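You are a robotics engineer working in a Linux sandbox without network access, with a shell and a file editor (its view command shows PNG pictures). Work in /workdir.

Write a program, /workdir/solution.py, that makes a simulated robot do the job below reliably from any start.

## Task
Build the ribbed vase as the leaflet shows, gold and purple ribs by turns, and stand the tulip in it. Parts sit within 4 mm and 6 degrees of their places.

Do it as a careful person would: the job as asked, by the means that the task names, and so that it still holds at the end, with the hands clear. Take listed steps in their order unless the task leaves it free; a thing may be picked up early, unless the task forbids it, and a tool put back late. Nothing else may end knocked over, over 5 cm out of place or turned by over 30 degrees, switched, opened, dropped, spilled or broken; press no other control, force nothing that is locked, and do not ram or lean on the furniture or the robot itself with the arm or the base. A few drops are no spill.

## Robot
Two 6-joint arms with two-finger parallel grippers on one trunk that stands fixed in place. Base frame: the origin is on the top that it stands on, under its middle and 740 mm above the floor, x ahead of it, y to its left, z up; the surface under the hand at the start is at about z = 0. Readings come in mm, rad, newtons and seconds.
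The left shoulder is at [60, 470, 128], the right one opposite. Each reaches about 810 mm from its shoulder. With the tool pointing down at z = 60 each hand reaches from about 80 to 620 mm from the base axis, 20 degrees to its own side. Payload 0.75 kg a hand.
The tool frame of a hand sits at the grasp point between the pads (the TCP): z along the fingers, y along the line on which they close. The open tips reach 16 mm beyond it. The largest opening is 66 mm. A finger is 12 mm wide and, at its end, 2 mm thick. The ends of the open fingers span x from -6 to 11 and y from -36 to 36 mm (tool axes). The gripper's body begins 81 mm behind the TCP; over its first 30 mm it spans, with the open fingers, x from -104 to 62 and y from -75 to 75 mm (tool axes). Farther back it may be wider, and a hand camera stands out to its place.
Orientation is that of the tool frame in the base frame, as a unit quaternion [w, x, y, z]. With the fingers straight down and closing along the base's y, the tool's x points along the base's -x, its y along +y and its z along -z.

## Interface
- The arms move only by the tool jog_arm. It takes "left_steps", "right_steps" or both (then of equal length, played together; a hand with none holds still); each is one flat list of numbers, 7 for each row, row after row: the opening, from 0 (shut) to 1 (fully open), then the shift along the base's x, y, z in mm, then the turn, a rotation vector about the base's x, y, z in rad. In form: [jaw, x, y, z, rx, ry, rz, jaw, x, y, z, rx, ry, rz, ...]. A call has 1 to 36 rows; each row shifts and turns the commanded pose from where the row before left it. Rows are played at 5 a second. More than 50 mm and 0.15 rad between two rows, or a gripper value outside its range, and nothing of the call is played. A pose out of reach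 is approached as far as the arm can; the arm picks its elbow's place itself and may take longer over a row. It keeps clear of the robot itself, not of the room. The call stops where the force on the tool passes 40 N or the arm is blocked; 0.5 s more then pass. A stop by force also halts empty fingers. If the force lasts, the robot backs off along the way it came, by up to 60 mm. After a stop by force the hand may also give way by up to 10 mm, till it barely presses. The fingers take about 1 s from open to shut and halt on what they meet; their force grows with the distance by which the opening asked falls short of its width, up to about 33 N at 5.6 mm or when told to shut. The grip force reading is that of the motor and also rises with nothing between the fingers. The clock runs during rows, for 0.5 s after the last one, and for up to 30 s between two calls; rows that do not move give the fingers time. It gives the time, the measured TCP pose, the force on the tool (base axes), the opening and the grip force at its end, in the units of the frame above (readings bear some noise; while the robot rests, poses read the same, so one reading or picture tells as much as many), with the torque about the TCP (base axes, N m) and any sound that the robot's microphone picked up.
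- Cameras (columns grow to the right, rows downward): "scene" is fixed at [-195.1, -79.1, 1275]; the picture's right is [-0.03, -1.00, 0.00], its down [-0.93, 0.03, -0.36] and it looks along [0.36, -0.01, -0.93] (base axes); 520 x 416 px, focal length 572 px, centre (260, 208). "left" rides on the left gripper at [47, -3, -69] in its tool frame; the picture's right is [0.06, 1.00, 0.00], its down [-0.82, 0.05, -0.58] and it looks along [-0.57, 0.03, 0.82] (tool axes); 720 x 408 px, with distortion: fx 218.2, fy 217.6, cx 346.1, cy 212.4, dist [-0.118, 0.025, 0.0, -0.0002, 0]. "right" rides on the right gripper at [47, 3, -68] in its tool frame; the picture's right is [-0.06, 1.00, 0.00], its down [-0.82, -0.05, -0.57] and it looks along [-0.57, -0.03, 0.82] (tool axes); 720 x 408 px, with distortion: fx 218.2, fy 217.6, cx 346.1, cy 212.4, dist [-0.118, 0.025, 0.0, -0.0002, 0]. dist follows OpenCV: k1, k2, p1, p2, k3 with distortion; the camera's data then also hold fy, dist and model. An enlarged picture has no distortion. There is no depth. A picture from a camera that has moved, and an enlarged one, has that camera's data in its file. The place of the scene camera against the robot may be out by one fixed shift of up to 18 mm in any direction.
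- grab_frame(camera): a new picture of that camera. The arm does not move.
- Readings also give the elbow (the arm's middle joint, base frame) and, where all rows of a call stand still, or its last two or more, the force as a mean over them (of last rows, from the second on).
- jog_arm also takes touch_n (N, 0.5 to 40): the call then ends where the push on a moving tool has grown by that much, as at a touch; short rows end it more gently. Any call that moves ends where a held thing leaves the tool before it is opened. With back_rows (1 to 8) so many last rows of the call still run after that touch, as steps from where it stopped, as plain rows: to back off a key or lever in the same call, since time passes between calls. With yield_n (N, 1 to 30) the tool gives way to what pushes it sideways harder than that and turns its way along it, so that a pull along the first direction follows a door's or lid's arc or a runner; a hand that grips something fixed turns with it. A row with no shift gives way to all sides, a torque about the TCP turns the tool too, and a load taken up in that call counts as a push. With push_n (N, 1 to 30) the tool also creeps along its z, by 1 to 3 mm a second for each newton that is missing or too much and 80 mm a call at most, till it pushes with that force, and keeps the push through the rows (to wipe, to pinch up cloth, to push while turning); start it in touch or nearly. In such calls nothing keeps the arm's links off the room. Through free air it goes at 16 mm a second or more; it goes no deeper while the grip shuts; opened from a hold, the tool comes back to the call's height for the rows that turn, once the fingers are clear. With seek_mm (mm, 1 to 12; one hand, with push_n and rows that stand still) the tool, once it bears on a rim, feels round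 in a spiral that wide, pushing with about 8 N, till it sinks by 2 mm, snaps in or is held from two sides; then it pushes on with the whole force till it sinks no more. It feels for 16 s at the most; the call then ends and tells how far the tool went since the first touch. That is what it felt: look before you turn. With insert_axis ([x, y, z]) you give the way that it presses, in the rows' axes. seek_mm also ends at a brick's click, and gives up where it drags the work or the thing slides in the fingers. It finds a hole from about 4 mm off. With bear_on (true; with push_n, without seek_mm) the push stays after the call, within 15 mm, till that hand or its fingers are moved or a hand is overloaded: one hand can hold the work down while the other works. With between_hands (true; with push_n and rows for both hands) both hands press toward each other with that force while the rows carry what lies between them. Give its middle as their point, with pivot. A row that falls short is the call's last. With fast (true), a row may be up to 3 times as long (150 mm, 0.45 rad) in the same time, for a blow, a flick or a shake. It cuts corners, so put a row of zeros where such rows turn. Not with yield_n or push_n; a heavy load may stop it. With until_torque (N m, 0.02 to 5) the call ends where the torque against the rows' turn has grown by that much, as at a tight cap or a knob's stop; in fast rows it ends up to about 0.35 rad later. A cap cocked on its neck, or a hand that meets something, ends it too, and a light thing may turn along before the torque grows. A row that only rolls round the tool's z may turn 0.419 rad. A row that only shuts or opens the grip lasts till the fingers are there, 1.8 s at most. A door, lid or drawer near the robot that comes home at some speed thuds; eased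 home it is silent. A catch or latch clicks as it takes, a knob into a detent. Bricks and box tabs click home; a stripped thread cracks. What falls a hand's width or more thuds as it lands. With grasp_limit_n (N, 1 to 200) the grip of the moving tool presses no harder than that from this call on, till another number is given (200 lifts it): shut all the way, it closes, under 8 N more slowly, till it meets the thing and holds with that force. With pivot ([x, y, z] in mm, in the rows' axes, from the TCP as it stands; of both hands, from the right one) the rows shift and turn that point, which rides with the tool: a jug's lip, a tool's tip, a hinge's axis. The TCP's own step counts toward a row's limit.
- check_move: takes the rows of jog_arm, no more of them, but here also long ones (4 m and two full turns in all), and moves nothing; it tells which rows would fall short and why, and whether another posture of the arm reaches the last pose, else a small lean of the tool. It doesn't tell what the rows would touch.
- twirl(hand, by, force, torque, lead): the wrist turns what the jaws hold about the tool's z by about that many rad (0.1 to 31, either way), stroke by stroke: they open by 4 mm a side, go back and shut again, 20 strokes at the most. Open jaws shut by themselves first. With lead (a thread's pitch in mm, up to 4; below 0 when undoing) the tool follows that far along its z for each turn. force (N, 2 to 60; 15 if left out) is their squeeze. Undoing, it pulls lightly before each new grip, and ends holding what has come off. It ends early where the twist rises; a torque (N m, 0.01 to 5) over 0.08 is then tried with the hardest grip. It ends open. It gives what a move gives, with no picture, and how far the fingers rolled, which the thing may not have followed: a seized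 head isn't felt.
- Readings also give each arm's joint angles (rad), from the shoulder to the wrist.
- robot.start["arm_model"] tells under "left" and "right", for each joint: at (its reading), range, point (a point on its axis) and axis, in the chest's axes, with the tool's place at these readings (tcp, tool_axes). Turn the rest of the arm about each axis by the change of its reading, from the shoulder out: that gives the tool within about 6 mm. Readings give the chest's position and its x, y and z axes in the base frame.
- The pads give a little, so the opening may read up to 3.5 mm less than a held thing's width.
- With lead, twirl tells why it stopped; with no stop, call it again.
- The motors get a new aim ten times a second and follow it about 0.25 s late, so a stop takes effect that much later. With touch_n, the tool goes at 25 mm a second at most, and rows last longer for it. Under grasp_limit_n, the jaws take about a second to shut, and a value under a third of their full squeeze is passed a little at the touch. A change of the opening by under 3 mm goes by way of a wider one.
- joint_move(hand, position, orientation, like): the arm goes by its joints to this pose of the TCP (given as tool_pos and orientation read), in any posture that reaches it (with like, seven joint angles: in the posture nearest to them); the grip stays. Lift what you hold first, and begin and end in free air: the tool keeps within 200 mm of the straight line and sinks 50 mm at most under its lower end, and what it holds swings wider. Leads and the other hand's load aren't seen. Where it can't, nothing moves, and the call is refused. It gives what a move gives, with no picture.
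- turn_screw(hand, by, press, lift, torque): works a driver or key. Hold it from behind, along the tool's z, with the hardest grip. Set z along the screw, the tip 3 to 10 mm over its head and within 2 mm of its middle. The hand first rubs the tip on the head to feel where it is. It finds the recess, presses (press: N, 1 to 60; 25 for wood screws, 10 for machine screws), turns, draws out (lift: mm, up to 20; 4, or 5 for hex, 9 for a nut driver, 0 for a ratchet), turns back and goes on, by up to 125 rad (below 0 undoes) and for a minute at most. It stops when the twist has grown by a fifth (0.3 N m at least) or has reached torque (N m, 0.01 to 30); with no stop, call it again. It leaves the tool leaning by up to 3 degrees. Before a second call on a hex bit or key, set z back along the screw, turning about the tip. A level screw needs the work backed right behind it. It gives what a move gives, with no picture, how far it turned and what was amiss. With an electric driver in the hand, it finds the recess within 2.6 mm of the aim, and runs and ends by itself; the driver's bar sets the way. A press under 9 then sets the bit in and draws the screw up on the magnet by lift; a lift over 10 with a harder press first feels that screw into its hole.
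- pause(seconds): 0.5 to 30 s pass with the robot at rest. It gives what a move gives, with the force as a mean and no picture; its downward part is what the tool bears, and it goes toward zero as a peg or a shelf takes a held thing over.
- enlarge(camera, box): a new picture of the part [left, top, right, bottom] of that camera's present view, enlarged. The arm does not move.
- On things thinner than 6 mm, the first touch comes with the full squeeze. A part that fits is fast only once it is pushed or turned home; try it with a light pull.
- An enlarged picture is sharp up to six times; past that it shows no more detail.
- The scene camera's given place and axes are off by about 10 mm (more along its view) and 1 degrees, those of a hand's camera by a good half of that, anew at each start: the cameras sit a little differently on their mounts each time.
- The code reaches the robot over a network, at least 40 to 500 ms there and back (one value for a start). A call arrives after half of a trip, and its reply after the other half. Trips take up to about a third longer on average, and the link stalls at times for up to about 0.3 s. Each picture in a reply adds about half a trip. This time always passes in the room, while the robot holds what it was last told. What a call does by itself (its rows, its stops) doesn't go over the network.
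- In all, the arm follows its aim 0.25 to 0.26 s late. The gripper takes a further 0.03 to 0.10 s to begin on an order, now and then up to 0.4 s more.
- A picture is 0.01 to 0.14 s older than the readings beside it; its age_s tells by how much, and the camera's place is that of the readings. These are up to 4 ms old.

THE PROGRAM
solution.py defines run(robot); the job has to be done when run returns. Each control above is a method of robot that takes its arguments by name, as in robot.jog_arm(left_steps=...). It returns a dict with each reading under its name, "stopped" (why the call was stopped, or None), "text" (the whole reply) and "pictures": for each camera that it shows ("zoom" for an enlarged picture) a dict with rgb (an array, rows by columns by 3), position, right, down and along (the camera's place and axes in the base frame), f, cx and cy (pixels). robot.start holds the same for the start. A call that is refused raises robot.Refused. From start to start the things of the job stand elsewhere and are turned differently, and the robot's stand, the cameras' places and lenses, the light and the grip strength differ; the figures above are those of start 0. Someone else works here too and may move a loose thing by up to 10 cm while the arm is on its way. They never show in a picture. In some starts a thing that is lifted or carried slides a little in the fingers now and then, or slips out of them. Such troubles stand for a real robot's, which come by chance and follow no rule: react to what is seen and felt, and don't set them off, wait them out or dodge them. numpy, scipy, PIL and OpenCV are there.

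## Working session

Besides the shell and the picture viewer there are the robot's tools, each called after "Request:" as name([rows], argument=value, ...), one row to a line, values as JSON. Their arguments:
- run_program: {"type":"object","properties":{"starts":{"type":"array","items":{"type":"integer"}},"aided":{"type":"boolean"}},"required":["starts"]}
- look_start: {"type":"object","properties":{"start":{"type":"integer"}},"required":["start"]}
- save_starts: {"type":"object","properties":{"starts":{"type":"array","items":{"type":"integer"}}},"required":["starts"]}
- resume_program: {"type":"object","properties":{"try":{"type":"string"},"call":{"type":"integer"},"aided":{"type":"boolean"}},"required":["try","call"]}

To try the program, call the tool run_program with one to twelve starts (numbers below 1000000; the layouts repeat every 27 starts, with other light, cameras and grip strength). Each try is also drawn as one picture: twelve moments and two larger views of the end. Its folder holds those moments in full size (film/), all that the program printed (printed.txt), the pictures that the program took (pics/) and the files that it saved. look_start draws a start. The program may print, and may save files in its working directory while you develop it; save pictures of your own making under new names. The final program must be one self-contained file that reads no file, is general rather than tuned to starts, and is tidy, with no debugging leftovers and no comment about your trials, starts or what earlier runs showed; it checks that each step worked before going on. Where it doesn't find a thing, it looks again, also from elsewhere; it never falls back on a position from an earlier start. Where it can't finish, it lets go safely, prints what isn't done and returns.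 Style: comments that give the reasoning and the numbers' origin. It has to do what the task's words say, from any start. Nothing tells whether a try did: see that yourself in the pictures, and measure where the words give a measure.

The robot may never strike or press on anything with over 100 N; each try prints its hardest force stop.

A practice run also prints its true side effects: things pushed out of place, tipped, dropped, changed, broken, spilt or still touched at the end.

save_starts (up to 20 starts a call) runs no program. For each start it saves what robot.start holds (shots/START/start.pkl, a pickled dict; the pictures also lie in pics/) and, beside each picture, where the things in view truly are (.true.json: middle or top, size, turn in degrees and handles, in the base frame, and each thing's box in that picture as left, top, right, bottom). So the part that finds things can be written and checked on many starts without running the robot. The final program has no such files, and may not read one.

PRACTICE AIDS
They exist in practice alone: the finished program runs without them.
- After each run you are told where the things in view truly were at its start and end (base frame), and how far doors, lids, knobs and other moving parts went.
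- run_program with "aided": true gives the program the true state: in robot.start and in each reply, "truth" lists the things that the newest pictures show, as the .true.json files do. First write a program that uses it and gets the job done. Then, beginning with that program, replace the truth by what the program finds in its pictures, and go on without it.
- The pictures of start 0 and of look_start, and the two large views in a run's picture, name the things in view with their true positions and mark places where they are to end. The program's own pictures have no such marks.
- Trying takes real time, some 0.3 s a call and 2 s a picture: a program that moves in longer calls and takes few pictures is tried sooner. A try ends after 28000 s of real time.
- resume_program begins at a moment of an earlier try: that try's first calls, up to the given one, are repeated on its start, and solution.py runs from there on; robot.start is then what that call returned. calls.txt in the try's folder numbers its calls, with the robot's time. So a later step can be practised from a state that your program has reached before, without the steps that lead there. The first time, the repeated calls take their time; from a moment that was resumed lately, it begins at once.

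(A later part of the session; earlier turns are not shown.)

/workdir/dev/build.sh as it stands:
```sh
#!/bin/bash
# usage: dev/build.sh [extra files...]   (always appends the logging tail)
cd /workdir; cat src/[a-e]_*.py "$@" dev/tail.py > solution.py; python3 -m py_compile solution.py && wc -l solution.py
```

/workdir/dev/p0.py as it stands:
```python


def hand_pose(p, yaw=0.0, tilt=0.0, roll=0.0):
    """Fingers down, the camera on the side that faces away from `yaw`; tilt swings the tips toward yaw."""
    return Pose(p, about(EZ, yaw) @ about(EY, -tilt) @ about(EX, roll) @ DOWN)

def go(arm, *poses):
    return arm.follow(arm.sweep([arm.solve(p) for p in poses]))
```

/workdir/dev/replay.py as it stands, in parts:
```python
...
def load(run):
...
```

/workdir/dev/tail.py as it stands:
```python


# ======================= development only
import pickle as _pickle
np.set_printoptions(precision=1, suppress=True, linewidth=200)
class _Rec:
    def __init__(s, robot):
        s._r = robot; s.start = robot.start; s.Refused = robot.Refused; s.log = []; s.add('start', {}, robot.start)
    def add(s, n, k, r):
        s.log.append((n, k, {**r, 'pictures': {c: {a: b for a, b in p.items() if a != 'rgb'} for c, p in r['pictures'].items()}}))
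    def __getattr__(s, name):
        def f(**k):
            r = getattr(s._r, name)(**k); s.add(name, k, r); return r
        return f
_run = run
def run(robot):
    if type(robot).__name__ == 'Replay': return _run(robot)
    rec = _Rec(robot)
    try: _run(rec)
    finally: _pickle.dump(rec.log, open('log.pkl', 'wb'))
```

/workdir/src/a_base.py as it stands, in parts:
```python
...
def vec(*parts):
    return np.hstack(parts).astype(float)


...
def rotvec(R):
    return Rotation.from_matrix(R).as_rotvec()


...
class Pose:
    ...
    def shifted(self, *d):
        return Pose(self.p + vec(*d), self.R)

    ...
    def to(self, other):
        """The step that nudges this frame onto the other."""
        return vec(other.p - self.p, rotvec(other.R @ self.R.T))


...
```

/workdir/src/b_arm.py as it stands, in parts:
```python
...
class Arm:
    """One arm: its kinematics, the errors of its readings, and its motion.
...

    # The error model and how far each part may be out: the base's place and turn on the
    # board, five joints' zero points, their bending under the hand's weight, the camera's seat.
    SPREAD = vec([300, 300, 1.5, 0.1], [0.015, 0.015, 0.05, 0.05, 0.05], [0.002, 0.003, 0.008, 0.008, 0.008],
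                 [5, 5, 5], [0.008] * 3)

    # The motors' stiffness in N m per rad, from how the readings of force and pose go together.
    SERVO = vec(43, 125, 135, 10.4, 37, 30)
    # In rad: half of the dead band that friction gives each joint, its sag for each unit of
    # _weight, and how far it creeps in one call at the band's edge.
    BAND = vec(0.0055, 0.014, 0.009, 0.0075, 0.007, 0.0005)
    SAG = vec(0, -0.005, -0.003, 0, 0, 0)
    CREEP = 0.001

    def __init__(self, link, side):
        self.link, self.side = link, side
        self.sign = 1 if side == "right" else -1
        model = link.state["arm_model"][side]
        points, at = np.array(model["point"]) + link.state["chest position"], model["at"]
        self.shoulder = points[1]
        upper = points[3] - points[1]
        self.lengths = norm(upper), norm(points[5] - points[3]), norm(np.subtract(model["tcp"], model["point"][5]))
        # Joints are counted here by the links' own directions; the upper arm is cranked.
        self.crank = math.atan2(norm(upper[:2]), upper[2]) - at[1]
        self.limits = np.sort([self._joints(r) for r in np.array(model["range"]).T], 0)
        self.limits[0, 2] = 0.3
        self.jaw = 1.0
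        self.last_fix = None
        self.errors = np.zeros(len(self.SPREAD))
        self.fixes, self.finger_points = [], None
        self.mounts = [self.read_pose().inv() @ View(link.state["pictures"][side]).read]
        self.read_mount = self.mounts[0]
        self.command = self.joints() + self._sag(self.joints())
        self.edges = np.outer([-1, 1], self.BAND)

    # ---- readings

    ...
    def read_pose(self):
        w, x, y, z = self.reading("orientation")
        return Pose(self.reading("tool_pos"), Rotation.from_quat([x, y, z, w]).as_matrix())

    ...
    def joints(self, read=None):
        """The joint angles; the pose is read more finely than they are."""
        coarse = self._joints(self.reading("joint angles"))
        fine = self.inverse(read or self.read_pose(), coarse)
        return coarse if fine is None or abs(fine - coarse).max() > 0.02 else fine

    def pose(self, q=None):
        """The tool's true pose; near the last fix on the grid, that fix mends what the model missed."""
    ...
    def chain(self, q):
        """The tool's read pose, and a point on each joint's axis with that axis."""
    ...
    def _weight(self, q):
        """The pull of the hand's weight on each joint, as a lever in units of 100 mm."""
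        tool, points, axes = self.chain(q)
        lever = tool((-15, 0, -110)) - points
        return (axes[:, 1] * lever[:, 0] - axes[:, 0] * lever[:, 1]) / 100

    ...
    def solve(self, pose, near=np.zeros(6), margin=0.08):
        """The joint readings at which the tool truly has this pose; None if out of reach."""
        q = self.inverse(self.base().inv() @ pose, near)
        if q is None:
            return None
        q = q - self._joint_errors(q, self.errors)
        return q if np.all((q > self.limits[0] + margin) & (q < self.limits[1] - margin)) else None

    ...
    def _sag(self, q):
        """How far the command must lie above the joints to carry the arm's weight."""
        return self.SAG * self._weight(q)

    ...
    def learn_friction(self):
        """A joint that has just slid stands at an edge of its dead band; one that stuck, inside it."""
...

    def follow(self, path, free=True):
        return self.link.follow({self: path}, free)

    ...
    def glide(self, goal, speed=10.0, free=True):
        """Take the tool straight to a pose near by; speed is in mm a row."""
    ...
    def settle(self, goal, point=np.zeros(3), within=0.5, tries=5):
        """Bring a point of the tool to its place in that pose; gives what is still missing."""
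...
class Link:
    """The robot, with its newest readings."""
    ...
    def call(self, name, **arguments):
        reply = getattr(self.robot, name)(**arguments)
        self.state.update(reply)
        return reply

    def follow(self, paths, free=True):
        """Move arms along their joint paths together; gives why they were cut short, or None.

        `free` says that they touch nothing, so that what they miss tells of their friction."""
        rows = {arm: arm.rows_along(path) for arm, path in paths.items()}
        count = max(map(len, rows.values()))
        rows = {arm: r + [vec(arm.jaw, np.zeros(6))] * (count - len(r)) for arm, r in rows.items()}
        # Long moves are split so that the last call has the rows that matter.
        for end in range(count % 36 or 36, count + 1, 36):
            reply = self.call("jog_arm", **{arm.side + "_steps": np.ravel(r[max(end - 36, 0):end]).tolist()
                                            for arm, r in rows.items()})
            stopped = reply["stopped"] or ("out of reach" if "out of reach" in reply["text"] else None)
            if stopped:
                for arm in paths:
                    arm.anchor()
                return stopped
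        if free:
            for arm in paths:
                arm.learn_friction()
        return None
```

Request:
run_program(starts=[2], aided=true)

```text
start 2: the program ran to its end; ended at 85 s after 48 calls; force stops 0; side effects: none; picture: runs/015_start2/film.png
truly, at the start (base frame, mm): gold vase rib middle [180.0, 85.0, 84.0], turned -180.0 degrees; purple vase rib middle [180.0, -185.0, 84.0], turned -180.0 degrees; gold vase rib middle [190.0, 140.0, 84.0], turned 0.0 degrees; purple vase rib middle [190.0, -240.0, 84.0], turned 0.0 degrees; gold vase rib middle [180.0, 195.0, 84.0], turned -180.0 degrees; purple vase rib middle [180.0, -295.0, 84.0], turned -180.0 degrees; teal vase tube middle [315.0, 100.0, 87.0], turned -90.0 degrees; gold vase collar middle [96.0, -304.0, 14.0], turned -170.0 degrees; red glitter tulip middle [358.0, -171.0, 19.0], turned -9.0 degrees; marble vase foot middle [215.0, -50.0, 19.0], turned -90.0 degrees; teal project board middle [240.0, -50.0, 22.0], turned -90.0 degrees; vase leaflet middle [510.0, -50.0, 133.0], turned -90.0 degrees
truly, at the end (base frame, mm): gold vase rib middle [180.0, 85.0, 84.0], turned -180.0 degrees; purple vase rib middle [180.0, -185.0, 84.0], turned -180.0 degrees; gold vase rib middle [190.0, 140.0, 84.0], turned 0.0 degrees; purple vase rib middle [190.0, -240.0, 84.0], turned 0.0 degrees; gold vase rib middle [180.0, 195.0, 84.0], turned -180.0 degrees; purple vase rib middle [180.0, -295.0, 84.0], turned -180.0 degrees; teal vase tube middle [315.0, 100.0, 87.0], turned -90.0 degrees; gold vase collar middle [96.0, -304.0, 14.0], turned -170.0 degrees; red glitter tulip middle [358.0, -171.0, 19.0], turned -9.0 degrees; marble vase foot middle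 [215.0, -50.0, 19.0], turned -90.0 degrees; teal project board middle [240.0, -50.0, 22.0], turned -90.0 degrees; vase leaflet middle [510.0, -50.0, 133.0], turned -90.0 degrees
```

```bash
cd /workdir; python3 - <<'EOF'
import pickle,numpy as np
np.set_printoptions(precision=1,suppress=True,linewidth=200)
D=pickle.load(open('runs/015_start2/D.pkl','rb'))
for k in range(1,len(D)):
    t,c,q=D[k]; print(k,round(t-D[k-1][0],1),'dq',(q-D[k-1][2])*1e3,'lag',(c-q)*1e3)
EOF
```

```text
1 1.5 dq [ 2.3 -1.7  1.1  1.3 -1.  -1.5] lag [ -1.7 -34.2  -5.6   8.1   0.2  -4.5]
2 1.5 dq [ 1.6  0.6  4.2  0.3 -2.   1.6] lag [ -1.7 -37.8  -7.6   9.3   0.7  -4.6]
3 1.4 dq [ 1.  -1.1  1.1  0.   0.   1. ] lag [ -1.2 -39.7  -6.4  10.8  -0.8  -4.2]
4 1.5 dq [ 4.   0.2 -0.6  0.   0.4  4. ] lag [ -3.7 -42.9  -3.6  12.3  -2.7  -6.6]
5 1.5 dq [-0.3 -7.1  6.7  5.1 -5.8  0.1] lag [ -1.9 -38.8  -8.    8.7   1.6  -5.3]
6 1.4 dq [ 1.  -1.1  0.7  0.   0.4  1. ] lag [ -1.4 -40.7  -6.4  10.2  -0.3  -4.8]
7 1.5 dq [ 1.2 -5.4  1.1  3.5 -3.3  1.5] lag [ -1.1 -38.4  -5.3   8.2   1.5  -4.8]
8 1.5 dq [ 1.4 -1.9  3.7 -0.  -1.9  1.3] lag [ -1.  -39.5  -6.8   9.7   1.8  -4.6]
9 1.5 dq [ 2.7 -0.7  0.2 -0.   0.5  2.7] lag [ -2.2 -41.8  -4.8  11.2  -0.2  -5.8]
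10 1.4 dq [ 2.  -5.   3.4  3.8 -3.1  2.3] lag [ -2.7 -39.7  -6.    9.    1.4  -6.6]
11 1.5 dq [ 2.2 -0.4  0.2 -0.   0.2  2.2] lag [ -3.4 -42.3  -3.9  10.5  -0.3  -7.3]
12 1.5 dq [ 1.5 -1.4  1.1 -0.   0.3  1.5] lag [ -3.4 -43.9  -2.7  12.   -2.1  -7.3]
13 1.4 dq [-0.1 -5.1  3.1  5.  -4.3 -1.7] lag [ -1.8 -41.8  -3.6   8.5   0.7  -4.2]
14 1.6 dq [-0.7 -1.2  1.1  2.8 -0.3 -0.5] lag [ -2.7 -37.7  -7.    4.2   2.5  -5.2]
15 1.4 dq [-0.5 -0.4  0.2  0.   0.2 -0.5] lag [ -3.7 -34.3  -9.4   2.7   3.7  -6.2]
16 1.5 dq [-1.9 -0.6  0.4 -1.2  1.8 -2. ] lag [ -3.3 -30.7 -12.1   2.4   3.4  -5.7]
17 1.5 dq [-1.3 -0.1 -1.2  0.   1.3  0.7] lag [ -3.5 -27.5 -13.2   0.9   3.6  -7.9]
18 1.5 dq [-2.1 -1.5  0.9  1.3 -0.9 -2. ] lag [ -2.8 -23.  -16.4  -1.9   6.1  -7.4]
19 1.5 dq [ 0.8  1.  -2.3 -9.7  3.8  0.1] lag [ -5.2 -21.  -16.3   6.3   3.8  -9. ]
20 1.5 dq [-0.1  0.6 -2.1  0.   1.5 -0.1] lag [ -6.6 -18.5 -16.5   4.8   3.8 -10.4]
21 1.4 dq [-0.8  0.3 -1.   0.   0.7 -0.8] lag [ -7.2 -15.8 -17.7   3.3   4.5 -11. ]
22 1.5 dq [-2.9 -1.1 -0.2 -0.3 -1.4 -3. ] lag [ -5.8 -11.7 -19.8   2.1   7.5  -9.6]
23 1.5 dq [-2.   1.9 -7.8 -2.5  9.  -2.2] lag [ -5.3 -10.6 -14.2   3.1  -0.   -8.9]
24 1.4 dq [-0.2 -1.2  0.5 -0.3 -2.1 -0.2] lag [ -6.6  -6.4 -17.    1.8   3.6 -10.2]
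25 1.5 dq [-2.6  0.4 -1.2  0.   0.8 -2.6] lag [ -5.5  -3.8 -18.1   0.3   4.3  -9. ]
26 1.4 dq [-2.2  5.1 -2.8 -3.8  2.3 -2.5] lag [ -4.8  -5.9 -17.5   2.6   3.5  -8. ]
27 1.5 dq [-0.6  0.8 -1.   0.   0.2 -0.6] lag [ -5.7  -3.7 -18.7   1.1   4.8  -8.9]
28 1.5 dq [-2.1  8.4 -5.  -6.4  4.2 -2.6] lag [ -5.2  -9.2 -16.    6.    2.1  -7.8]
29 1.5 dq [-0.2  1.6 -0.7  0.  -0.9 -0.2] lag [ -6.5  -7.8 -17.6   4.5   4.5  -9.1]
30 1.5 dq [-0.1  1.3 -2.3 -0.   1.  -0.1] lag [ -7.9  -6.1 -17.5   3.    5.  -10.6]
31 1.5 dq [-3.4 -0.1  0.1 -1.5 -1.3 -3.5] lag [ -6.   -3.  -19.9   3.    7.8  -8.5]
32 1.5 dq [-0.3 10.2 -6.6 -4.9  5.4 -0.8] lag [ -7.2 -10.2 -15.5   6.4   3.9  -9.3]
33 1.4 dq [-0.3  0.7 -1.6 -0.   0.9 -0.3] lag [ -8.4  -7.9 -16.2   4.9   4.6 -10.4]
34 0.9 dq [ 14.9 -11.8  19.4  23.6 -14.1  17. ] lag [  1.7 -46.1   2.    6.3  -6.3  -2.4]
35 1.2 dq [ 0.4 -2.2  2.5  1.3 -1.8  0.5] lag [  1.3 -43.9  -0.5   5.   -4.5  -2.9]
36 1.2 dq [ 0.3 -0.7  1.2 -0.  -0.5  0.3] lag [  1.  -43.2  -1.7   5.   -4.   -3.2]
37 1.1 dq [ 0.3 -0.6  0.8 -0.  -0.2  0.3] lag [  0.7 -42.6  -2.5   5.   -3.8  -3.5]
38 1.2 dq [ 0.1 -0.5  0.6 -0.  -0.1  0.1] lag [  0.5 -42.1  -3.1   5.   -3.7  -3.7]
39 0.9 dq [-14.1  16.2 -24.6 -26.2  18.  -18.4] lag [-10.3  -8.4 -15.9   6.2   3.3 -10.3]
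40 1.1 dq [-0.6  4.2 -3.3  0.2  2.  -0.6] lag [ -9.7 -12.5 -12.6   5.9   1.3  -9.7]
41 1.2 dq [-0.3  0.7 -1.6  0.   0.9  1.6] lag [ -9.4 -13.3 -11.    5.9   0.4 -11.3]
42 1.2 dq [-0.2 -1.3  1.3 -0.3 -2.8 -0.2] lag [ -9.2 -12.  -12.3   6.2   3.2 -11.1]
43 1.1 dq [-0.1  0.5 -1.4 -0.   0.8 -0.1] lag [ -9.1 -12.5 -11.    6.2   2.4 -11. ]
44 5.7 dq [-1.   2.  -3.3 -0.   1.2 -1. ] lag [ -8.2 -14.5  -7.7   6.2   1.2 -10. ]
45 10.6 dq [-0.1  2.8 -2.9 -1.3  1.6 -0.2] lag [ -8.1 -17.3  -4.8   7.5  -0.5  -9.8]
```

```bash
cd /workdir; python3 - <<'EOF'
import pickle,numpy as np
np.set_printoptions(precision=1,suppress=True,linewidth=200)
L=pickle.load(open('runs/015_start2/log.pkl','rb'))
for n,k,r in L[3:]:
    print(r['right_tool_pos'],r['right_orientation'],r['right_joint angles'],r['right_elbow'], r['left_tool_pos'],r['left_orientation'][::3],r['left_joint angles'][:2])
EOF
cat runs/011_start2/pics/050_right.json | tr -d ' \n' | head -c 900
```

```text
[251.2, -138.7, 246.2] [0.0, -0.17, 0.985, -0.005] [1.051, 0.086, 0.0, 1.405, -0.005, 1.66, 0.707] [102.8, -394.0, 423.5] [311.0, 219.3, 257.6] [0.002, 0.005] [0.791, -0.01]
[250.1, -138.3, 246.5] [0.0, -0.172, 0.985, -0.004] [1.054, 0.086, 0.0, 1.405, -0.005, 1.66, 0.707] [102.8, -394.0, 423.5] [310.9, 219.2, 257.7] [0.002, 0.005] [0.792, -0.01]
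[249.4, -138.2, 245.0] [-0.001, -0.172, 0.985, -0.005] [1.054, 0.084, 0.0, 1.41, -0.003, 1.656, 0.709] [102.8, -394.0, 423.5] [310.9, 219.2, 257.8] [0.002, 0.005] [0.792, -0.012]
[248.9, -138.3, 245.1] [-0.001, -0.172, 0.985, -0.005] [1.056, 0.084, 0.0, 1.41, -0.003, 1.656, 0.709] [102.8, -394.0, 423.5] [310.9, 219.2, 257.9] [0.002, 0.005] [0.792, -0.012]
[247.6, -137.5, 245.2] [-0.001, -0.172, 0.985, -0.005] [1.059, 0.084, 0.0, 1.412, -0.003, 1.656, 0.712] [99.5, -398.3, 422.3] [310.9, 219.2, 258.1] [0.003, 0.005] [0.792, -0.012]
[246.4, -137.8, 245.9] [-0.001, -0.172, 0.985, -0.001] [1.059, 0.079, 0.0, 1.415, 0.0, 1.653, 0.714] [99.0, -398.1, 422.4] [310.9, 219.1, 258.2] [0.003, 0.005] [0.792, -0.012]
[245.9, -137.9, 246.1] [-0.001, -0.172, 0.985, -0.001] [1.061, 0.077, 0.0, 1.417, 0.0, 1.651, 0.714] [99.0, -398.1, 422.4] [310.9, 219.1, 258.2] [0.003, 0.005] [0.792, -0.012]
[244.8, -137.5, 247.8] [0.0, -0.172, 0.985, 0.003] [1.061, 0.072, 0.0, 1.419, 0.005, 1.649, 0.716] [102.9, -398.8, 424.0] [310.9, 219.1, 258.3] [0.003, 0.005] [0.792, -0.012]
[244.1, -137.7, 247.4] [0.0, -0.172, 0.985, 0.003] [1.063, 0.07, 0.0, 1.421, 0.005, 1.649, 0.717] [102.9, -398.8, 424.0] [310.9, 219.1, 258.4] [0.003, 0.005] [0.792, -0.012]
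[243.1, -137.4, 247.6] [0.0, -0.172, 0.985, 0.003] [1.065, 0.07, 0.0, 1.421, 0.005, 1.649, 0.719] [102.9, -398.8, 424.0] [310.8, 219.1, 258.4] [0.003, 0.005] [0.792, -0.012]
[241.5, -137.2, 248.5] [0.0, -0.172, 0.985, 0.006] [1.066, 0.063, 0.0, 1.426, 0.009, 1.644, 0.721] [98.9, -403.9, 424.1] [310.8, 219.1, 258.5] [0.003, 0.005] [0.792, -0.012]
[240.7, -136.9, 248.6] [0.0, -0.172, 0.985, 0.006] [1.068, 0.061, 0.0, 1.428, 0.009, 1.644, 0.723] [97.4, -405.3, 426.8] [310.8, 219.1, 258.5] [0.003, 0.005] [0.792, -0.012]
[240.0, -137.0, 248.8] [0.0, -0.172, 0.985, 0.006] [1.07, 0.061, 0.0, 1.428, 0.009, 1.644, 0.724] [97.4, -405.3, 426.8] [310.8, 219.1, 258.6] [0.003, 0.005] [0.792, -0.012]
[239.0, -136.8, 249.8] [0.0, -0.173, 0.985, 0.01] [1.07, 0.056, 0.0, 1.431, 0.014, 1.641, 0.724] [95.1, -405.7, 422.3] [310.8, 219.1, 258.6] [0.004, 0.004] [0.792, -0.012]
[238.6, -136.9, 249.9] [-0.001, -0.173, 0.985, 0.011] [1.07, 0.056, 0.0, 1.431, 0.014, 1.641, 0.724] [94.9, -403.5, 424.2] [310.6, 218.9, 258.6] [0.004, 0.004] [0.792, -0.012]
[238.7, -137.1, 250.0] [-0.001, -0.173, 0.985, 0.011] [1.07, 0.054, 0.0, 1.431, 0.014, 1.641, 0.724] [94.9, -403.5, 424.2] [310.6, 218.9, 258.6] [0.004, 0.004] [0.792, -0.014]
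[239.3, -138.0, 250.1] [-0.001, -0.173, 0.985, 0.01] [1.068, 0.054, 0.0, 1.431, 0.014, 1.642, 0.723] [95.4, -401.7, 426.5] [310.6, 218.9, 258.6] [0.004, 0.004] [0.792, -0.014]
[239.7, -138.3, 250.5] [-0.001, -0.172, 0.985, 0.01] [1.066, 0.054, 0.0, 1.431, 0.014, 1.644, 0.721] [98.0, -402.6, 421.3] [310.6, 218.9, 258.7] [0.004, 0.004] [0.792, -0.014]
[240.1, -138.7, 250.8] [-0.001, -0.172, 0.985, 0.011] [1.065, 0.054, 0.0, 1.429, 0.014, 1.644, 0.719] [98.0, -402.6, 421.3] [310.6, 218.9, 258.7] [0.004, 0.004] [0.792, -0.014]
[241.4, -139.7, 251.1] [0.002, -0.172, 0.985, 0.007] [1.065, 0.052, 0.0, 1.429, 0.007, 1.646, 0.719] [98.0, -402.6, 421.3] [310.6, 218.9, 258.8] [0.004, 0.004] [0.792, -0.014]
[241.5, -139.6, 251.5] [0.002, -0.172, 0.985, 0.007] [1.065, 0.052, 0.0, 1.428, 0.007, 1.648, 0.719] [98.0, -402.6, 421.3] [310.5, 218.9, 258.8] [0.004, 0.004] [0.792, -0.014]
[241.8, -139.7, 251.7] [0.002, -0.172, 0.985, 0.007] [1.065, 0.052, 0.0, 1.428, 0.005, 1.648, 0.717] [98.0, -402.6, 421.3] [310.5, 218.9, 258.8] [0.004, 0.004] [0.792, -0.014]
[242.9, -140.1, 252.2] [0.003, -0.172, 0.985, 0.008] [1.061, 0.054, 0.0, 1.426, 0.005, 1.648, 0.716] [98.0, -402.6, 421.3] [310.5, 218.9, 258.8] [0.004, 0.004] [0.792, -0.014]
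[243.9, -140.9, 253.8] [0.003, -0.172, 0.985, 0.006] [1.059, 0.054, 0.0, 1.421, 0.003, 1.655, 0.714] [98.0, -402.6, 421.3] [310.5, 218.9, 258.9] [0.004, 0.004] [0.792, -0.014]
[244.1, -140.8, 254.1] [0.004, -0.172, 0.985, 0.007] [1.059, 0.054, 0.0, 1.419, 0.003, 1.655, 0.714] [98.0, -402.6, 421.3] [310.5, 218.9, 258.9] [0.004, 0.004] [0.792, -0.014]
[245.0, -141.2, 254.3] [0.004, -0.172, 0.985, 0.007] [1.056, 0.054, 0.0, 1.417, 0.003, 1.655, 0.71] [98.0, -402.6, 421.3] [310.5, 218.9, 258.9] [0.004, 0.004] [0.792, -0.014]
[246.7, -141.4, 253.2] [0.004, -0.172, 0.985, 0.004] [1.054, 0.058, 0.0, 1.417, 0.0, 1.655, 0.709] [98.4, -401.5, 426.7] [310.5, 218.9, 258.9] [0.004, 0.004] [0.792, -0.014]
[247.0, -141.3, 253.2] [0.004, -0.172, 0.985, 0.004] [1.054, 0.059, 0.0, 1.415, 0.0, 1.655, 0.709] [98.4, -401.5, 426.7] [310.5, 218.9, 259.0] [0.004, 0.004] [0.792, -0.014]
[249.3, -141.4, 251.5] [0.004, -0.172, 0.985, -0.001] [1.052, 0.068, 0.0, 1.408, -0.007, 1.662, 0.705] [101.9, -400.3, 425.1] [310.5, 218.9, 259.0] [0.003, 0.003] [0.792, -0.014]
[249.6, -141.0, 251.1] [0.004, -0.172, 0.985, -0.001] [1.052, 0.072, 0.0, 1.408, -0.007, 1.662, 0.705] [101.1, -399.5, 423.4] [310.4, 218.9, 259.0] [0.003, 0.003] [0.792, -0.014]
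[249.8, -140.7, 251.3] [0.004, -0.172, 0.985, -0.001] [1.052, 0.072, 0.0, 1.407, -0.007, 1.662, 0.705] [101.1, -399.5, 423.4] [310.4, 218.9, 259.0] [0.003, 0.003] [0.792, -0.014]
[251.3, -141.3, 251.3] [0.005, -0.172, 0.985, -0.001] [1.047, 0.072, 0.0, 1.405, -0.007, 1.662, 0.702] [101.1, -399.5, 423.4] [310.4, 218.9, 259.1] [0.003, 0.003] [0.792, -0.014]
[252.9, -140.7, 249.4] [0.004, -0.172, 0.985, -0.006] [1.047, 0.082, 0.0, 1.398, -0.014, 1.667, 0.702] [103.1, -398.0, 421.7] [310.4, 218.9, 259.1] [0.003, 0.003] [0.792, -0.014]
[253.1, -140.6, 249.6] [0.004, -0.172, 0.985, -0.006] [1.047, 0.082, 0.0, 1.398, -0.014, 1.667, 0.7] [103.1, -398.0, 421.7] [310.4, 218.9, 259.1] [0.003, 0.003] [0.792, -0.014]
[243.1, -137.2, 248.3] [-0.003, -0.172, 0.985, 0.004] [1.063, 0.07, 0.0, 1.417, 0.01, 1.651, 0.717] [97.0, -398.5, 419.1] [310.4, 218.9, 259.1] [0.003, 0.003] [0.792, -0.014]
[242.6, -137.3, 248.4] [-0.003, -0.172, 0.985, 0.005] [1.063, 0.068, 0.0, 1.419, 0.01, 1.651, 0.717] [97.0, -398.5, 419.1] [310.4, 218.9, 259.1] [0.004, 0.003] [0.792, -0.014]
[242.4, -137.4, 248.3] [-0.003, -0.172, 0.985, 0.005] [1.063, 0.068, 0.0, 1.421, 0.01, 1.651, 0.717] [97.0, -398.5, 419.1] [310.4, 218.9, 259.1] [0.004, 0.003] [0.792, -0.014]
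[242.2, -137.5, 248.3] [-0.003, -0.172, 0.985, 0.005] [1.063, 0.066, 0.0, 1.421, 0.01, 1.649, 0.717] [97.0, -398.5, 419.1] [310.4, 219.1, 259.0] [0.004, 0.003] [0.792, -0.014]
[242.1, -137.6, 248.3] [-0.003, -0.172, 0.985, 0.005] [1.063, 0.066, 0.0, 1.422, 0.01, 1.649, 0.717] [101.3, -399.6, 422.5] [310.4, 219.1, 259.0] [0.004, 0.003] [0.792, -0.014]
[252.6, -140.5, 249.5] [0.004, -0.173, 0.985, -0.007] [1.049, 0.082, 0.0, 1.398, -0.014, 1.669, 0.7] [100.2, -395.5, 422.9] [310.4, 219.1, 259.0] [0.004, 0.003] [0.792, -0.014]
[253.1, -140.0, 248.9] [0.003, -0.173, 0.985, -0.008] [1.049, 0.087, 0.0, 1.395, -0.016, 1.67, 0.7] [101.3, -395.6, 421.1] [310.4, 219.1, 259.0] [0.004, 0.003] [0.792, -0.014]
[253.3, -139.9, 249.1] [0.003, -0.172, 0.985, -0.008] [1.049, 0.087, 0.0, 1.393, -0.016, 1.67, 0.7] [101.3, -395.6, 421.1] [310.4, 219.1, 259.0] [0.004, 0.003] [0.792, -0.014]
[253.5, -139.8, 249.2] [0.004, -0.172, 0.985, -0.007] [1.049, 0.087, 0.0, 1.393, -0.016, 1.67, 0.7] [101.3, -395.6, 421.1] [310.4, 219.1, 259.0] [0.004, 0.003] [0.792, -0.014]
[253.6, -139.7, 249.4] [0.004, -0.172, 0.985, -0.007] [1.049, 0.087, 0.0, 1.391, -0.016, 1.67, 0.7] [101.3, -395.6, 421.1] [310.4, 219.1, 259.0] [0.004, 0.003] [0.792, -0.014]
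[254.2, -139.4, 249.6] [0.004, -0.172, 0.985, -0.007] [1.047, 0.089, 0.0, 1.389, -0.016, 1.67, 0.7] [101.6, -393.2, 420.0] [310.3, 219.1, 259.1] [0.004, 0.003] [0.792, -0.016]
[254.7, -139.1, 249.4] [0.004, -0.172, 0.985, -0.008] [1.047, 0.091, 0.0, 1.386, -0.016, 1.672, 0.7] [103.9, -398.6, 421.5] [310.3, 219.1, 259.2] [0.004, 0.003] [0.792, -0.016]
{"position":[136.6,-97.8,207.6],"right":[-0.4393,0.8977,0.0345],"down":[0.7477,0.3441,0.5679],"along":[0.4979,0.2753,-0.8223],"f":218.2,"cx":346.1,"cy":212.4,"fy":217.6,"dist":[-0.118,0.025,0.0,-0.0002,0],"model":"radial","age_s":0.038}
```

```bash
cd /workdir; cat > dev/p6.py <<'EOF'
def run(robot):
    link = Link(robot)
    L, R = arms = [Arm(link, "left"), Arm(link, "right")]
    for a in arms: a.errors[:2] = [-250, 60]
    go(R, hand_pose((0, -80, 250), 20))
    def step(*rows):
        link.call('jog_arm', right_steps=np.ravel([vec(1, r) for r in rows]).tolist() + [1, 0, 0, 0, 0, 0, 0] * 2)
        p = R.read_pose(); return p.p, round(1e3 * rotvec(p.R @ R0.T)[2])
    R0 = R.read_pose().R
    tw = lambda a, d=(0, 0, 0): vec(d, 0, 0, a * 1e-3)
    step(tw(30))
    print('A', [step(tw(2))[1] for k in range(14)])
    print('B', [step(tw(2, (0, 0, -1)))[1] for k in range(14)])
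    print('C', [step(tw(-28), tw(30))[1] for k in range(8)])
    print('E', [step(tw(2), tw(2), tw(2))[1] for k in range(8)])
    step(tw(0, (-10, 0, -10))); step(tw(0))
    P = np.array([step(tw(0, (-0.3, 0, -0.3)))[0] for k in range(16)]); print(np.diff(P, axis=0).T)
    P = np.array([step(tw(0, (-1, 0, -1)))[0] for k in range(10)]); print(np.diff(P, axis=0).T)
EOF
dev/build.sh dev/p0.py dev/p6.py
```

```text
692 solution.py
```

Request:
run_program(starts=[2], aided=true)

```text
start 2: the program ran to its end; ended at 102 s after 74 calls; force stops 0; side effects: none; picture: runs/016_start2/film.png
truly, at the start (base frame, mm): gold vase rib middle [180.0, 85.0, 84.0], turned -180.0 degrees; purple vase rib middle [180.0, -185.0, 84.0], turned -180.0 degrees; gold vase rib middle [190.0, 140.0, 84.0], turned 0.0 degrees; purple vase rib middle [190.0, -240.0, 84.0], turned 0.0 degrees; gold vase rib middle [180.0, 195.0, 84.0], turned -180.0 degrees; purple vase rib middle [180.0, -295.0, 84.0], turned -180.0 degrees; teal vase tube middle [315.0, 100.0, 87.0], turned -90.0 degrees; gold vase collar middle [96.0, -304.0, 14.0], turned -170.0 degrees; red glitter tulip middle [358.0, -171.0, 19.0], turned -9.0 degrees; marble vase foot middle [215.0, -50.0, 19.0], turned -90.0 degrees; teal project board middle [240.0, -50.0, 22.0], turned -90.0 degrees; vase leaflet middle [510.0, -50.0, 133.0], turned -90.0 degrees
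truly, at the end (base frame, mm): gold vase rib middle [180.0, 85.0, 84.0], turned -180.0 degrees; purple vase rib middle [180.0, -185.0, 84.0], turned -180.0 degrees; gold vase rib middle [190.0, 140.0, 84.0], turned 0.0 degrees; purple vase rib middle [190.0, -240.0, 84.0], turned 0.0 degrees; gold vase rib middle [180.0, 195.0, 84.0], turned -180.0 degrees; purple vase rib middle [180.0, -295.0, 84.0], turned -180.0 degrees; teal vase tube middle [315.0, 100.0, 87.0], turned -90.0 degrees; gold vase collar middle [96.0, -304.0, 14.0], turned -170.0 degrees; red glitter tulip middle [358.0, -171.0, 19.0], turned -9.0 degrees; marble vase foot middle [215.0, -50.0, 19.0], turned -90.0 degrees; teal project board middle [240.0, -50.0, 22.0], turned -90.0 degrees; vase leaflet middle [510.0, -50.0, 133.0], turned -90.0 degrees
A [30, 32, 37, 38, 38, 38, 45, 45, 49, 49, 49, 53, 53, 59]
B [59, 59, 63, 63, 63, 63, 67, 67, 75, 81, 81, 81, 81, 86]
C [81, 94, 87, 91, 94, 96, 104, 104]
E [104, 112, 118, 122, 128, 133, 141, 149]
[[-0.2 -0.1 -0.2 -0.5 -0.2 -0.7 -0.2 -0.3 -0.2 -0.6 -0.2 -0.1  0.2 -0.6 -0.1]
 [-0.1 -0.1 -0.5  0.1  0.3 -0.3 -0.2 -0.1 -0.2  0.1 -0.2 -0.1  0.4 -0.2 -0.1]
 [-0.1 -0.1 -0.6 -0.1 -0.2 -0.8 -0.1 -0.4 -0.1 -0.3 -0.1  0.   0.  -0.7 -0.1]]
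[[-1.6 -0.5 -0.8 -1.8 -0.7 -1.2 -0.7 -1.2 -0.8]
 [ 0.5  0.  -0.1  0.2  0.2 -0.6  0.8 -0.6  0. ]
 [-1.7 -0.8 -1.  -1.1 -1.1 -1.5 -0.4 -1.7 -0.7]]
```

```bash
cd /workdir; python3 - <<'EOF'
import pickle,numpy as np
L=pickle.load(open('runs/016_start2/log.pkl','rb'))
for i,(n,k,r) in enumerate(L[2:47]):
    if i<9 or i>26: print(i,r['right_tool_pos'],r['right_orientation'],r['right_joint angles'],r['right_torque'][2],r['time_s'])
EOF
```

```text
0 [251.7, -139.7, 245.9] [0.0, -0.185, 0.983, -0.005] [1.047, 0.084, 0.0, 1.408, -0.005, 1.658, 0.675] -0.03 5.0
1 [251.7, -139.7, 246.0] [0.0, -0.185, 0.983, -0.005] [1.047, 0.084, 0.0, 1.408, -0.005, 1.658, 0.675] -0.03 6.3
2 [251.2, -139.5, 246.0] [0.0, -0.186, 0.983, -0.005] [1.049, 0.084, 0.0, 1.408, -0.005, 1.658, 0.674] -0.06 7.6
3 [251.1, -139.5, 246.1] [0.0, -0.188, 0.982, -0.004] [1.049, 0.082, 0.0, 1.408, -0.005, 1.658, 0.672] -0.04 8.9
4 [251.0, -139.5, 246.2] [0.0, -0.189, 0.982, -0.004] [1.049, 0.082, 0.0, 1.408, -0.005, 1.658, 0.667] -0.04 10.1
5 [251.0, -139.5, 246.3] [0.0, -0.189, 0.982, -0.004] [1.049, 0.082, 0.0, 1.408, -0.005, 1.658, 0.667] 0.0 11.4
6 [250.9, -139.5, 246.3] [0.0, -0.189, 0.982, -0.004] [1.049, 0.082, 0.0, 1.408, -0.005, 1.658, 0.667] -0.05 12.7
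7 [250.9, -139.5, 246.4] [0.0, -0.192, 0.981, -0.004] [1.049, 0.082, 0.0, 1.408, -0.005, 1.658, 0.661] 0.0 14.0
8 [250.9, -139.5, 246.5] [0.0, -0.192, 0.981, -0.004] [1.049, 0.082, 0.0, 1.408, -0.005, 1.658, 0.661] -0.03 15.3
27 [250.5, -138.7, 238.0] [0.0, -0.21, 0.978, -0.002] [1.051, 0.079, 0.0, 1.442, -0.003, 1.625, 0.628] -0.03 39.5
28 [250.6, -138.8, 237.0] [0.0, -0.212, 0.977, -0.002] [1.051, 0.079, 0.0, 1.445, -0.003, 1.621, 0.623] -0.04 40.7
29 [250.6, -139.0, 236.6] [0.0, -0.21, 0.978, -0.003] [1.051, 0.079, 0.0, 1.445, -0.003, 1.62, 0.627] -0.02 42.2
30 [250.5, -138.2, 234.5] [0.0, -0.216, 0.976, -0.001] [1.051, 0.079, 0.0, 1.452, 0.0, 1.611, 0.614] -0.01 43.8
31 [250.7, -138.4, 234.5] [0.0, -0.213, 0.977, -0.002] [1.051, 0.079, 0.0, 1.454, -0.002, 1.613, 0.62] -0.01 45.2
32 [250.8, -138.6, 234.5] [0.001, -0.215, 0.977, -0.002] [1.051, 0.079, 0.0, 1.454, -0.003, 1.613, 0.616] -0.03 46.7
33 [250.7, -138.9, 234.5] [0.001, -0.216, 0.976, -0.003] [1.051, 0.079, 0.0, 1.454, -0.003, 1.613, 0.614] -0.05 48.2
34 [250.8, -139.0, 234.6] [0.001, -0.217, 0.976, -0.002] [1.051, 0.079, 0.0, 1.454, -0.005, 1.613, 0.611] 0.02 49.7
35 [250.1, -138.8, 234.7] [0.0, -0.221, 0.975, -0.002] [1.051, 0.079, 0.0, 1.454, -0.002, 1.614, 0.606] 0.0 51.1
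36 [250.2, -138.9, 234.8] [0.0, -0.221, 0.975, -0.002] [1.051, 0.077, 0.0, 1.454, -0.002, 1.614, 0.604] 0.03 52.6
37 [250.2, -138.9, 234.9] [0.0, -0.221, 0.975, -0.002] [1.051, 0.077, 0.0, 1.452, -0.003, 1.614, 0.604] -0.05 54.3
38 [250.5, -138.5, 234.8] [0.001, -0.225, 0.974, -0.001] [1.051, 0.077, 0.0, 1.454, -0.003, 1.611, 0.597] 0.0 55.9
39 [250.5, -138.6, 234.8] [0.001, -0.228, 0.974, -0.001] [1.051, 0.077, 0.0, 1.454, -0.003, 1.611, 0.592] -0.02 57.6
40 [250.6, -138.7, 234.8] [0.001, -0.23, 0.973, -0.001] [1.051, 0.077, 0.0, 1.454, -0.003, 1.613, 0.586] -0.04 59.2
41 [250.6, -138.8, 234.8] [0.001, -0.233, 0.973, -0.002] [1.051, 0.077, 0.0, 1.454, -0.003, 1.613, 0.579] -0.06 60.9
42 [250.8, -138.9, 235.0] [0.001, -0.235, 0.972, -0.002] [1.051, 0.077, 0.0, 1.454, -0.005, 1.613, 0.574] -0.01 62.6
43 [250.0, -139.2, 235.0] [-0.001, -0.239, 0.971, -0.001] [1.051, 0.077, 0.0, 1.454, 0.0, 1.614, 0.565] -0.01 64.3
44 [250.1, -139.2, 235.1] [-0.001, -0.243, 0.97, -0.001] [1.049, 0.077, 0.0, 1.454, -0.002, 1.614, 0.559] -0.02 66.0
```

```bash
cd /workdir; python3 - <<'EOF'
s=open('src/b_arm.py').read()
a=s.index('        self.edges = np.outer([-1, 1], self.BAND)\n\n    def rows_along'); b=s.index('    def follow(self, path, free=True):')
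new='''        self.bias = np.zeros(6)

    def rows_along(self, path):
        """A row for each set of joint angles, led by what each joint's friction takes.

        The last rows let the arm come to rest and then take the lead off, or it would creep on."""
        q, commands = self.joints(), []
        for ahead in path:
            # A joint with little way to go is led by less than it needs to slide. It creeps
            # then, which is slow, but hardly feels the noise of the motors' aims.
            way = (ahead - q) * min(len(path), 4)
            lead = self.BAND * (0.65 * np.tanh(way / 0.0015) + 0.3 * np.tanh(way / 0.008))
            commands.append(ahead + self._sag(ahead) + self.bias + lead)
            q = ahead
        commands += [commands[-1]] * 3 + [commands[-1] - lead]
        poses = [self.chain(c)[0] for c in [self.command] + commands]
        self.command = commands[-1]
        return [vec(self.jaw, a.to(b)) for a, b in zip(poses, poses[1:])]

'''
s=s[:a]+new+s[b:]
s=s.replace('''        self.edges = np.outer([-1, 1], self.BAND)
''','''        self.bias = np.zeros(6)
''')
s=s.replace('''            for arm in paths:
                arm.learn_friction()''','''            for arm, path in paths.items():
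                arm.bias += 0.45 * np.clip(path[-1] - arm.joints(), -0.01, 0.01)''')
s=s.replace('''dead band that friction gives each joint, its sag for each unit of
    # _weight, and how far it creeps in one call at the band's edge.''','''dead band that friction gives each joint, and its sag for each unit of _weight.''').replace('    CREEP = 0.001\n','')
s=s.replace("BAND = vec(0.0055, 0.014, 0.009, 0.0075, 0.007, 0.0005)","BAND = vec(0.004, 0.015, 0.008, 0.005, 0.005, 0.002)").replace("SAG = vec(0, -0.005, -0.003, 0, 0, 0)","SAG = vec(0, -0.006, -0.003, 0, 0, 0)")
open('src/b_arm.py','w').write(s)
EOF
cat > dev/p5.py <<'EOF'
def run(robot):
    link = Link(robot); rng = np.random.default_rng(int(robot.start['right_tool_pos'][0]*10))
    L, R = arms = [Arm(link, "left"), Arm(link, "right")]
    for a in arms: a.errors[:2] = [-250, 60]
    go(L, hand_pose((60, 280, 260), -45))
    tip = vec(0, 0, 80); E = []; D = []
    f = link.follow
    def follow(paths, free=True):
        q = R.joints(); b = R.bias.copy(); r = f(paths, free); D.append((q, paths[R], R.joints(), b)); return r
    link.follow = follow
    for k in range(7):
        g = hand_pose((rng.uniform(-30, 30), rng.uniform(-150, 0), 250), rng.uniform(-120, 120), rng.uniform(-15, 15))
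        if R.solve(g) is None: continue
        go(R, g); out = [R.pose()(tip) - g(tip)]
        g = g.shifted(8, -8, -12)
        R.glide(g, 6); out.append(R.pose()(tip) - g(tip))
        for i in range(2): g = g.shifted(0, 0, -4); R.glide(g, 4); out.append(R.pose()(tip) - g(tip))
        for i in range(3): R.settle(g, tip, 0.1, 1); out.append(R.pose()(tip) - g(tip))
        g = g.shifted(0, 0, -6); R.glide(g, 2); out.append(R.pose()(tip) - g(tip))
        g = g.shifted(0, 0, 20); R.glide(g, 4); out.append(R.pose()(tip) - g(tip))
        E.append(out)
    print('rms', *np.sqrt(np.mean(np.square(E), 0))); print(R.bias*1e3)
    _pickle.dump(D, open('D.pkl', 'wb'))
EOF
dev/build.sh dev/p0.py dev/p5.py
```

```text
682 solution.py
```

Request:
run_program(starts=[6,11], aided=true)

```text
start 6: the program ran to its end; ended at 144 s after 64 calls; force stops 0; side effects: none; picture: runs/017_start6/film.png
truly, at the start (base frame, mm): gold vase rib middle [230.0, 35.0, 84.0], turned -180.0 degrees; purple vase rib middle [230.0, -235.0, 84.0], turned -180.0 degrees; gold vase rib middle [240.0, 90.0, 84.0], turned 0.0 degrees; purple vase rib middle [240.0, -290.0, 84.0], turned 0.0 degrees; gold vase rib middle [230.0, 145.0, 84.0], turned -180.0 degrees; purple vase rib middle [230.0, -345.0, 84.0], turned -180.0 degrees; teal vase tube middle [365.0, 50.0, 87.0], turned -90.0 degrees; gold vase collar middle [376.0, -402.0, 15.0], turned 38.0 degrees; red glitter tulip middle [368.0, -175.0, 16.0], turned 118.0 degrees; marble vase foot middle [265.0, -100.0, 19.0], turned -90.0 degrees; teal project board middle [290.0, -100.0, 22.0], turned -90.0 degrees; vase leaflet middle [560.0, -100.0, 133.0], turned -90.0 degrees
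truly, at the end (base frame, mm): gold vase rib middle [230.0, 35.0, 84.0], turned -180.0 degrees; purple vase rib middle [230.0, -235.0, 84.0], turned -180.0 degrees; gold vase rib middle [240.0, 90.0, 84.0], turned 0.0 degrees; purple vase rib middle [240.0, -290.0, 84.0], turned 0.0 degrees; gold vase rib middle [230.0, 145.0, 84.0], turned -180.0 degrees; purple vase rib middle [230.0, -345.0, 84.0], turned -180.0 degrees; teal vase tube middle [365.0, 50.0, 87.0], turned -90.0 degrees; gold vase collar middle [376.0, -402.0, 15.0], turned 38.0 degrees; red glitter tulip middle [368.0, -175.0, 16.0], turned 118.0 degrees; marble vase foot middle [265.0, -100.0, 19.0], turned -90.0 degrees; teal project board middle [290.0, -100.0, 22.0], turned -90.0 degrees; vase leaflet middle [560.0, -100.0, 133.0], turned -90.0 degrees
rms [0.8 1.3 2.6] [1.  1.4 2.4] [0.9 0.9 1.5] [0.8 1.  1.6] [0.9 1.  1.5] [0.7 0.6 1.3] [0.7 0.6 1.3] [0.6 0.7 1.8] [0.7 0.8 2.6]
[ -7.3  14.3 -25.8  14.7  21.8  -8.2]

start 11: the program ran to its end; ended at 153 s after 64 calls; force stops 0; side effects: none; picture: runs/017_start11/film.png
truly, at the start (base frame, mm): gold vase rib middle [180.0, 85.0, 84.0], turned -180.0 degrees; purple vase rib middle [180.0, -185.0, 84.0], turned -180.0 degrees; gold vase rib middle [190.0, 140.0, 84.0], turned 0.0 degrees; purple vase rib middle [190.0, -240.0, 84.0], turned 0.0 degrees; gold vase rib middle [180.0, 195.0, 84.0], turned -180.0 degrees; purple vase rib middle [180.0, -295.0, 84.0], turned -180.0 degrees; teal vase tube middle [315.0, 100.0, 87.0], turned -90.0 degrees; gold vase collar middle [349.0, -273.0, 15.0], turned -172.0 degrees; red glitter tulip middle [367.0, -123.0, 15.0], turned -158.0 degrees; vase leaflet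 middle [510.0, -50.0, 133.0], turned -90.0 degrees; marble vase foot middle [215.0, -50.0, 19.0], turned -90.0 degrees; teal project board middle [240.0, -50.0, 22.0], turned -90.0 degrees
truly, at the end (base frame, mm): gold vase rib middle [180.0, 85.0, 84.0], turned -180.0 degrees; purple vase rib middle [180.0, -185.0, 84.0], turned -180.0 degrees; gold vase rib middle [190.0, 140.0, 84.0], turned 0.0 degrees; purple vase rib middle [190.0, -240.0, 84.0], turned 0.0 degrees; gold vase rib middle [180.0, 195.0, 84.0], turned -180.0 degrees; purple vase rib middle [180.0, -295.0, 84.0], turned -180.0 degrees; teal vase tube middle [315.0, 100.0, 87.0], turned -90.0 degrees; gold vase collar middle [349.0, -273.0, 15.0], turned -172.0 degrees; red glitter tulip middle [367.0, -123.0, 15.0], turned -158.0 degrees; marble vase foot middle [215.0, -50.0, 19.0], turned -90.0 degrees; teal project board middle [240.0, -50.0, 22.0], turned -90.0 degrees; vase leaflet middle [510.0, -50.0, 133.0], turned -90.0 degrees
rms [1.  1.5 3.5] [1.1 1.3 3.2] [0.9 1.  1.5] [0.6 0.7 1.2] [0.7 0.7 0.9] [0.8 0.3 0.9] [0.5 0.4 0.6] [0.3 0.5 0.8] [0.4 0.5 2.2]
[  6.8   5.  -21.7 -14.2  23.9   6.7]
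```

```bash
cd /workdir; cat > /tmp/f.py <<'EOF'
import pickle,numpy as np,glob,sys
np.set_printoptions(precision=1,suppress=True,linewidth=200)
for f in glob.glob(f'runs/{sys.argv[1]}_*/D.pkl'):
    D=pickle.load(open(f,'rb'))
    W=np.array([p[-1]-q for q,p,e,b in D])*1e3; M=np.array([e-p[-1] for q,p,e,b in D])*1e3; B=np.array([b for q,p,e,b in D])*1e3
    short=np.array([len(p)<7 for q,p,e,b in D])
    print(f,'bias mean',B.mean(0),'sd',B.std(0))
    for j in range(5):
        out=[]
        for lo,hi in((0,1),(1,2.5),(2.5,6),(6,15),(15,200)):
            m=short&(abs(W[:,j])>=lo)&(abs(W[:,j])<hi); o=M[m,j]*np.sign(W[m,j])
            out.append(f'{m.sum():2d}: {o.mean():5.1f}±{o.std():3.1f}' if m.any() else ' '*13)
        print(j,' | '.join(out))
EOF
python3 /tmp/f.py 017
```

```text
runs/017_start11/D.pkl bias mean [ 3.6 -5.8 -6.4 -6.3  7.5  2.1] sd [3.  3.9 5.6 6.  6.5 2.1]
0 26:  -0.2±1.0 | 16:  -0.0±1.1 |  4:  -1.8±1.6 |  3:  -0.8±0.9 |  7:   2.2±5.3
1 18:  -0.6±0.7 | 13:  -1.7±1.1 | 16:  -2.8±2.0 |  6:  -2.4±3.0 |  3:  -9.5±3.5
2  5:  -0.2±1.2 | 10:   0.5±2.9 |  4:   0.4±1.9 | 11:   0.9±5.1 | 26:   1.0±6.1
3 17:   0.4±1.3 | 11:   0.4±3.3 | 12:  -1.6±2.7 | 12:  -4.5±3.7 |  4: -14.0±2.8
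4  4:  -3.2±6.0 | 10:   1.0±2.0 |  9:  -0.4±3.3 |  7:  -1.8±6.1 | 26:   1.1±7.4
runs/017_start6/D.pkl bias mean [  1.7   4.2 -15.1  -1.8  12.4  -0.6] sd [ 5.9  5.8  8.4 11.1  7.2  6. ]
0 27:  -0.1±0.9 | 16:  -0.6±1.1 |  4:   0.0±1.7 |  2:  -3.5±0.7 |  7:   0.7±4.8
1 23:  -0.2±0.8 | 16:  -0.8±1.0 |  8:  -2.1±0.7 |  6:  -2.0±4.8 |  3:  -3.2±4.2
2  1:   0.9±0.0 |  3:   4.0±3.0 | 12:  -0.2±6.0 | 15:  -3.8±4.4 | 25:   2.0±6.0
3 17:   0.2±1.3 | 14:   0.1±2.1 | 13:   0.1±3.9 |  9:  -4.9±4.8 |  3: -14.0±1.9
4  5:  -0.2±1.4 |  7:  -2.1±4.3 |  8:   1.8±3.5 | 11:  -0.4±4.0 | 25:   1.7±4.7
```

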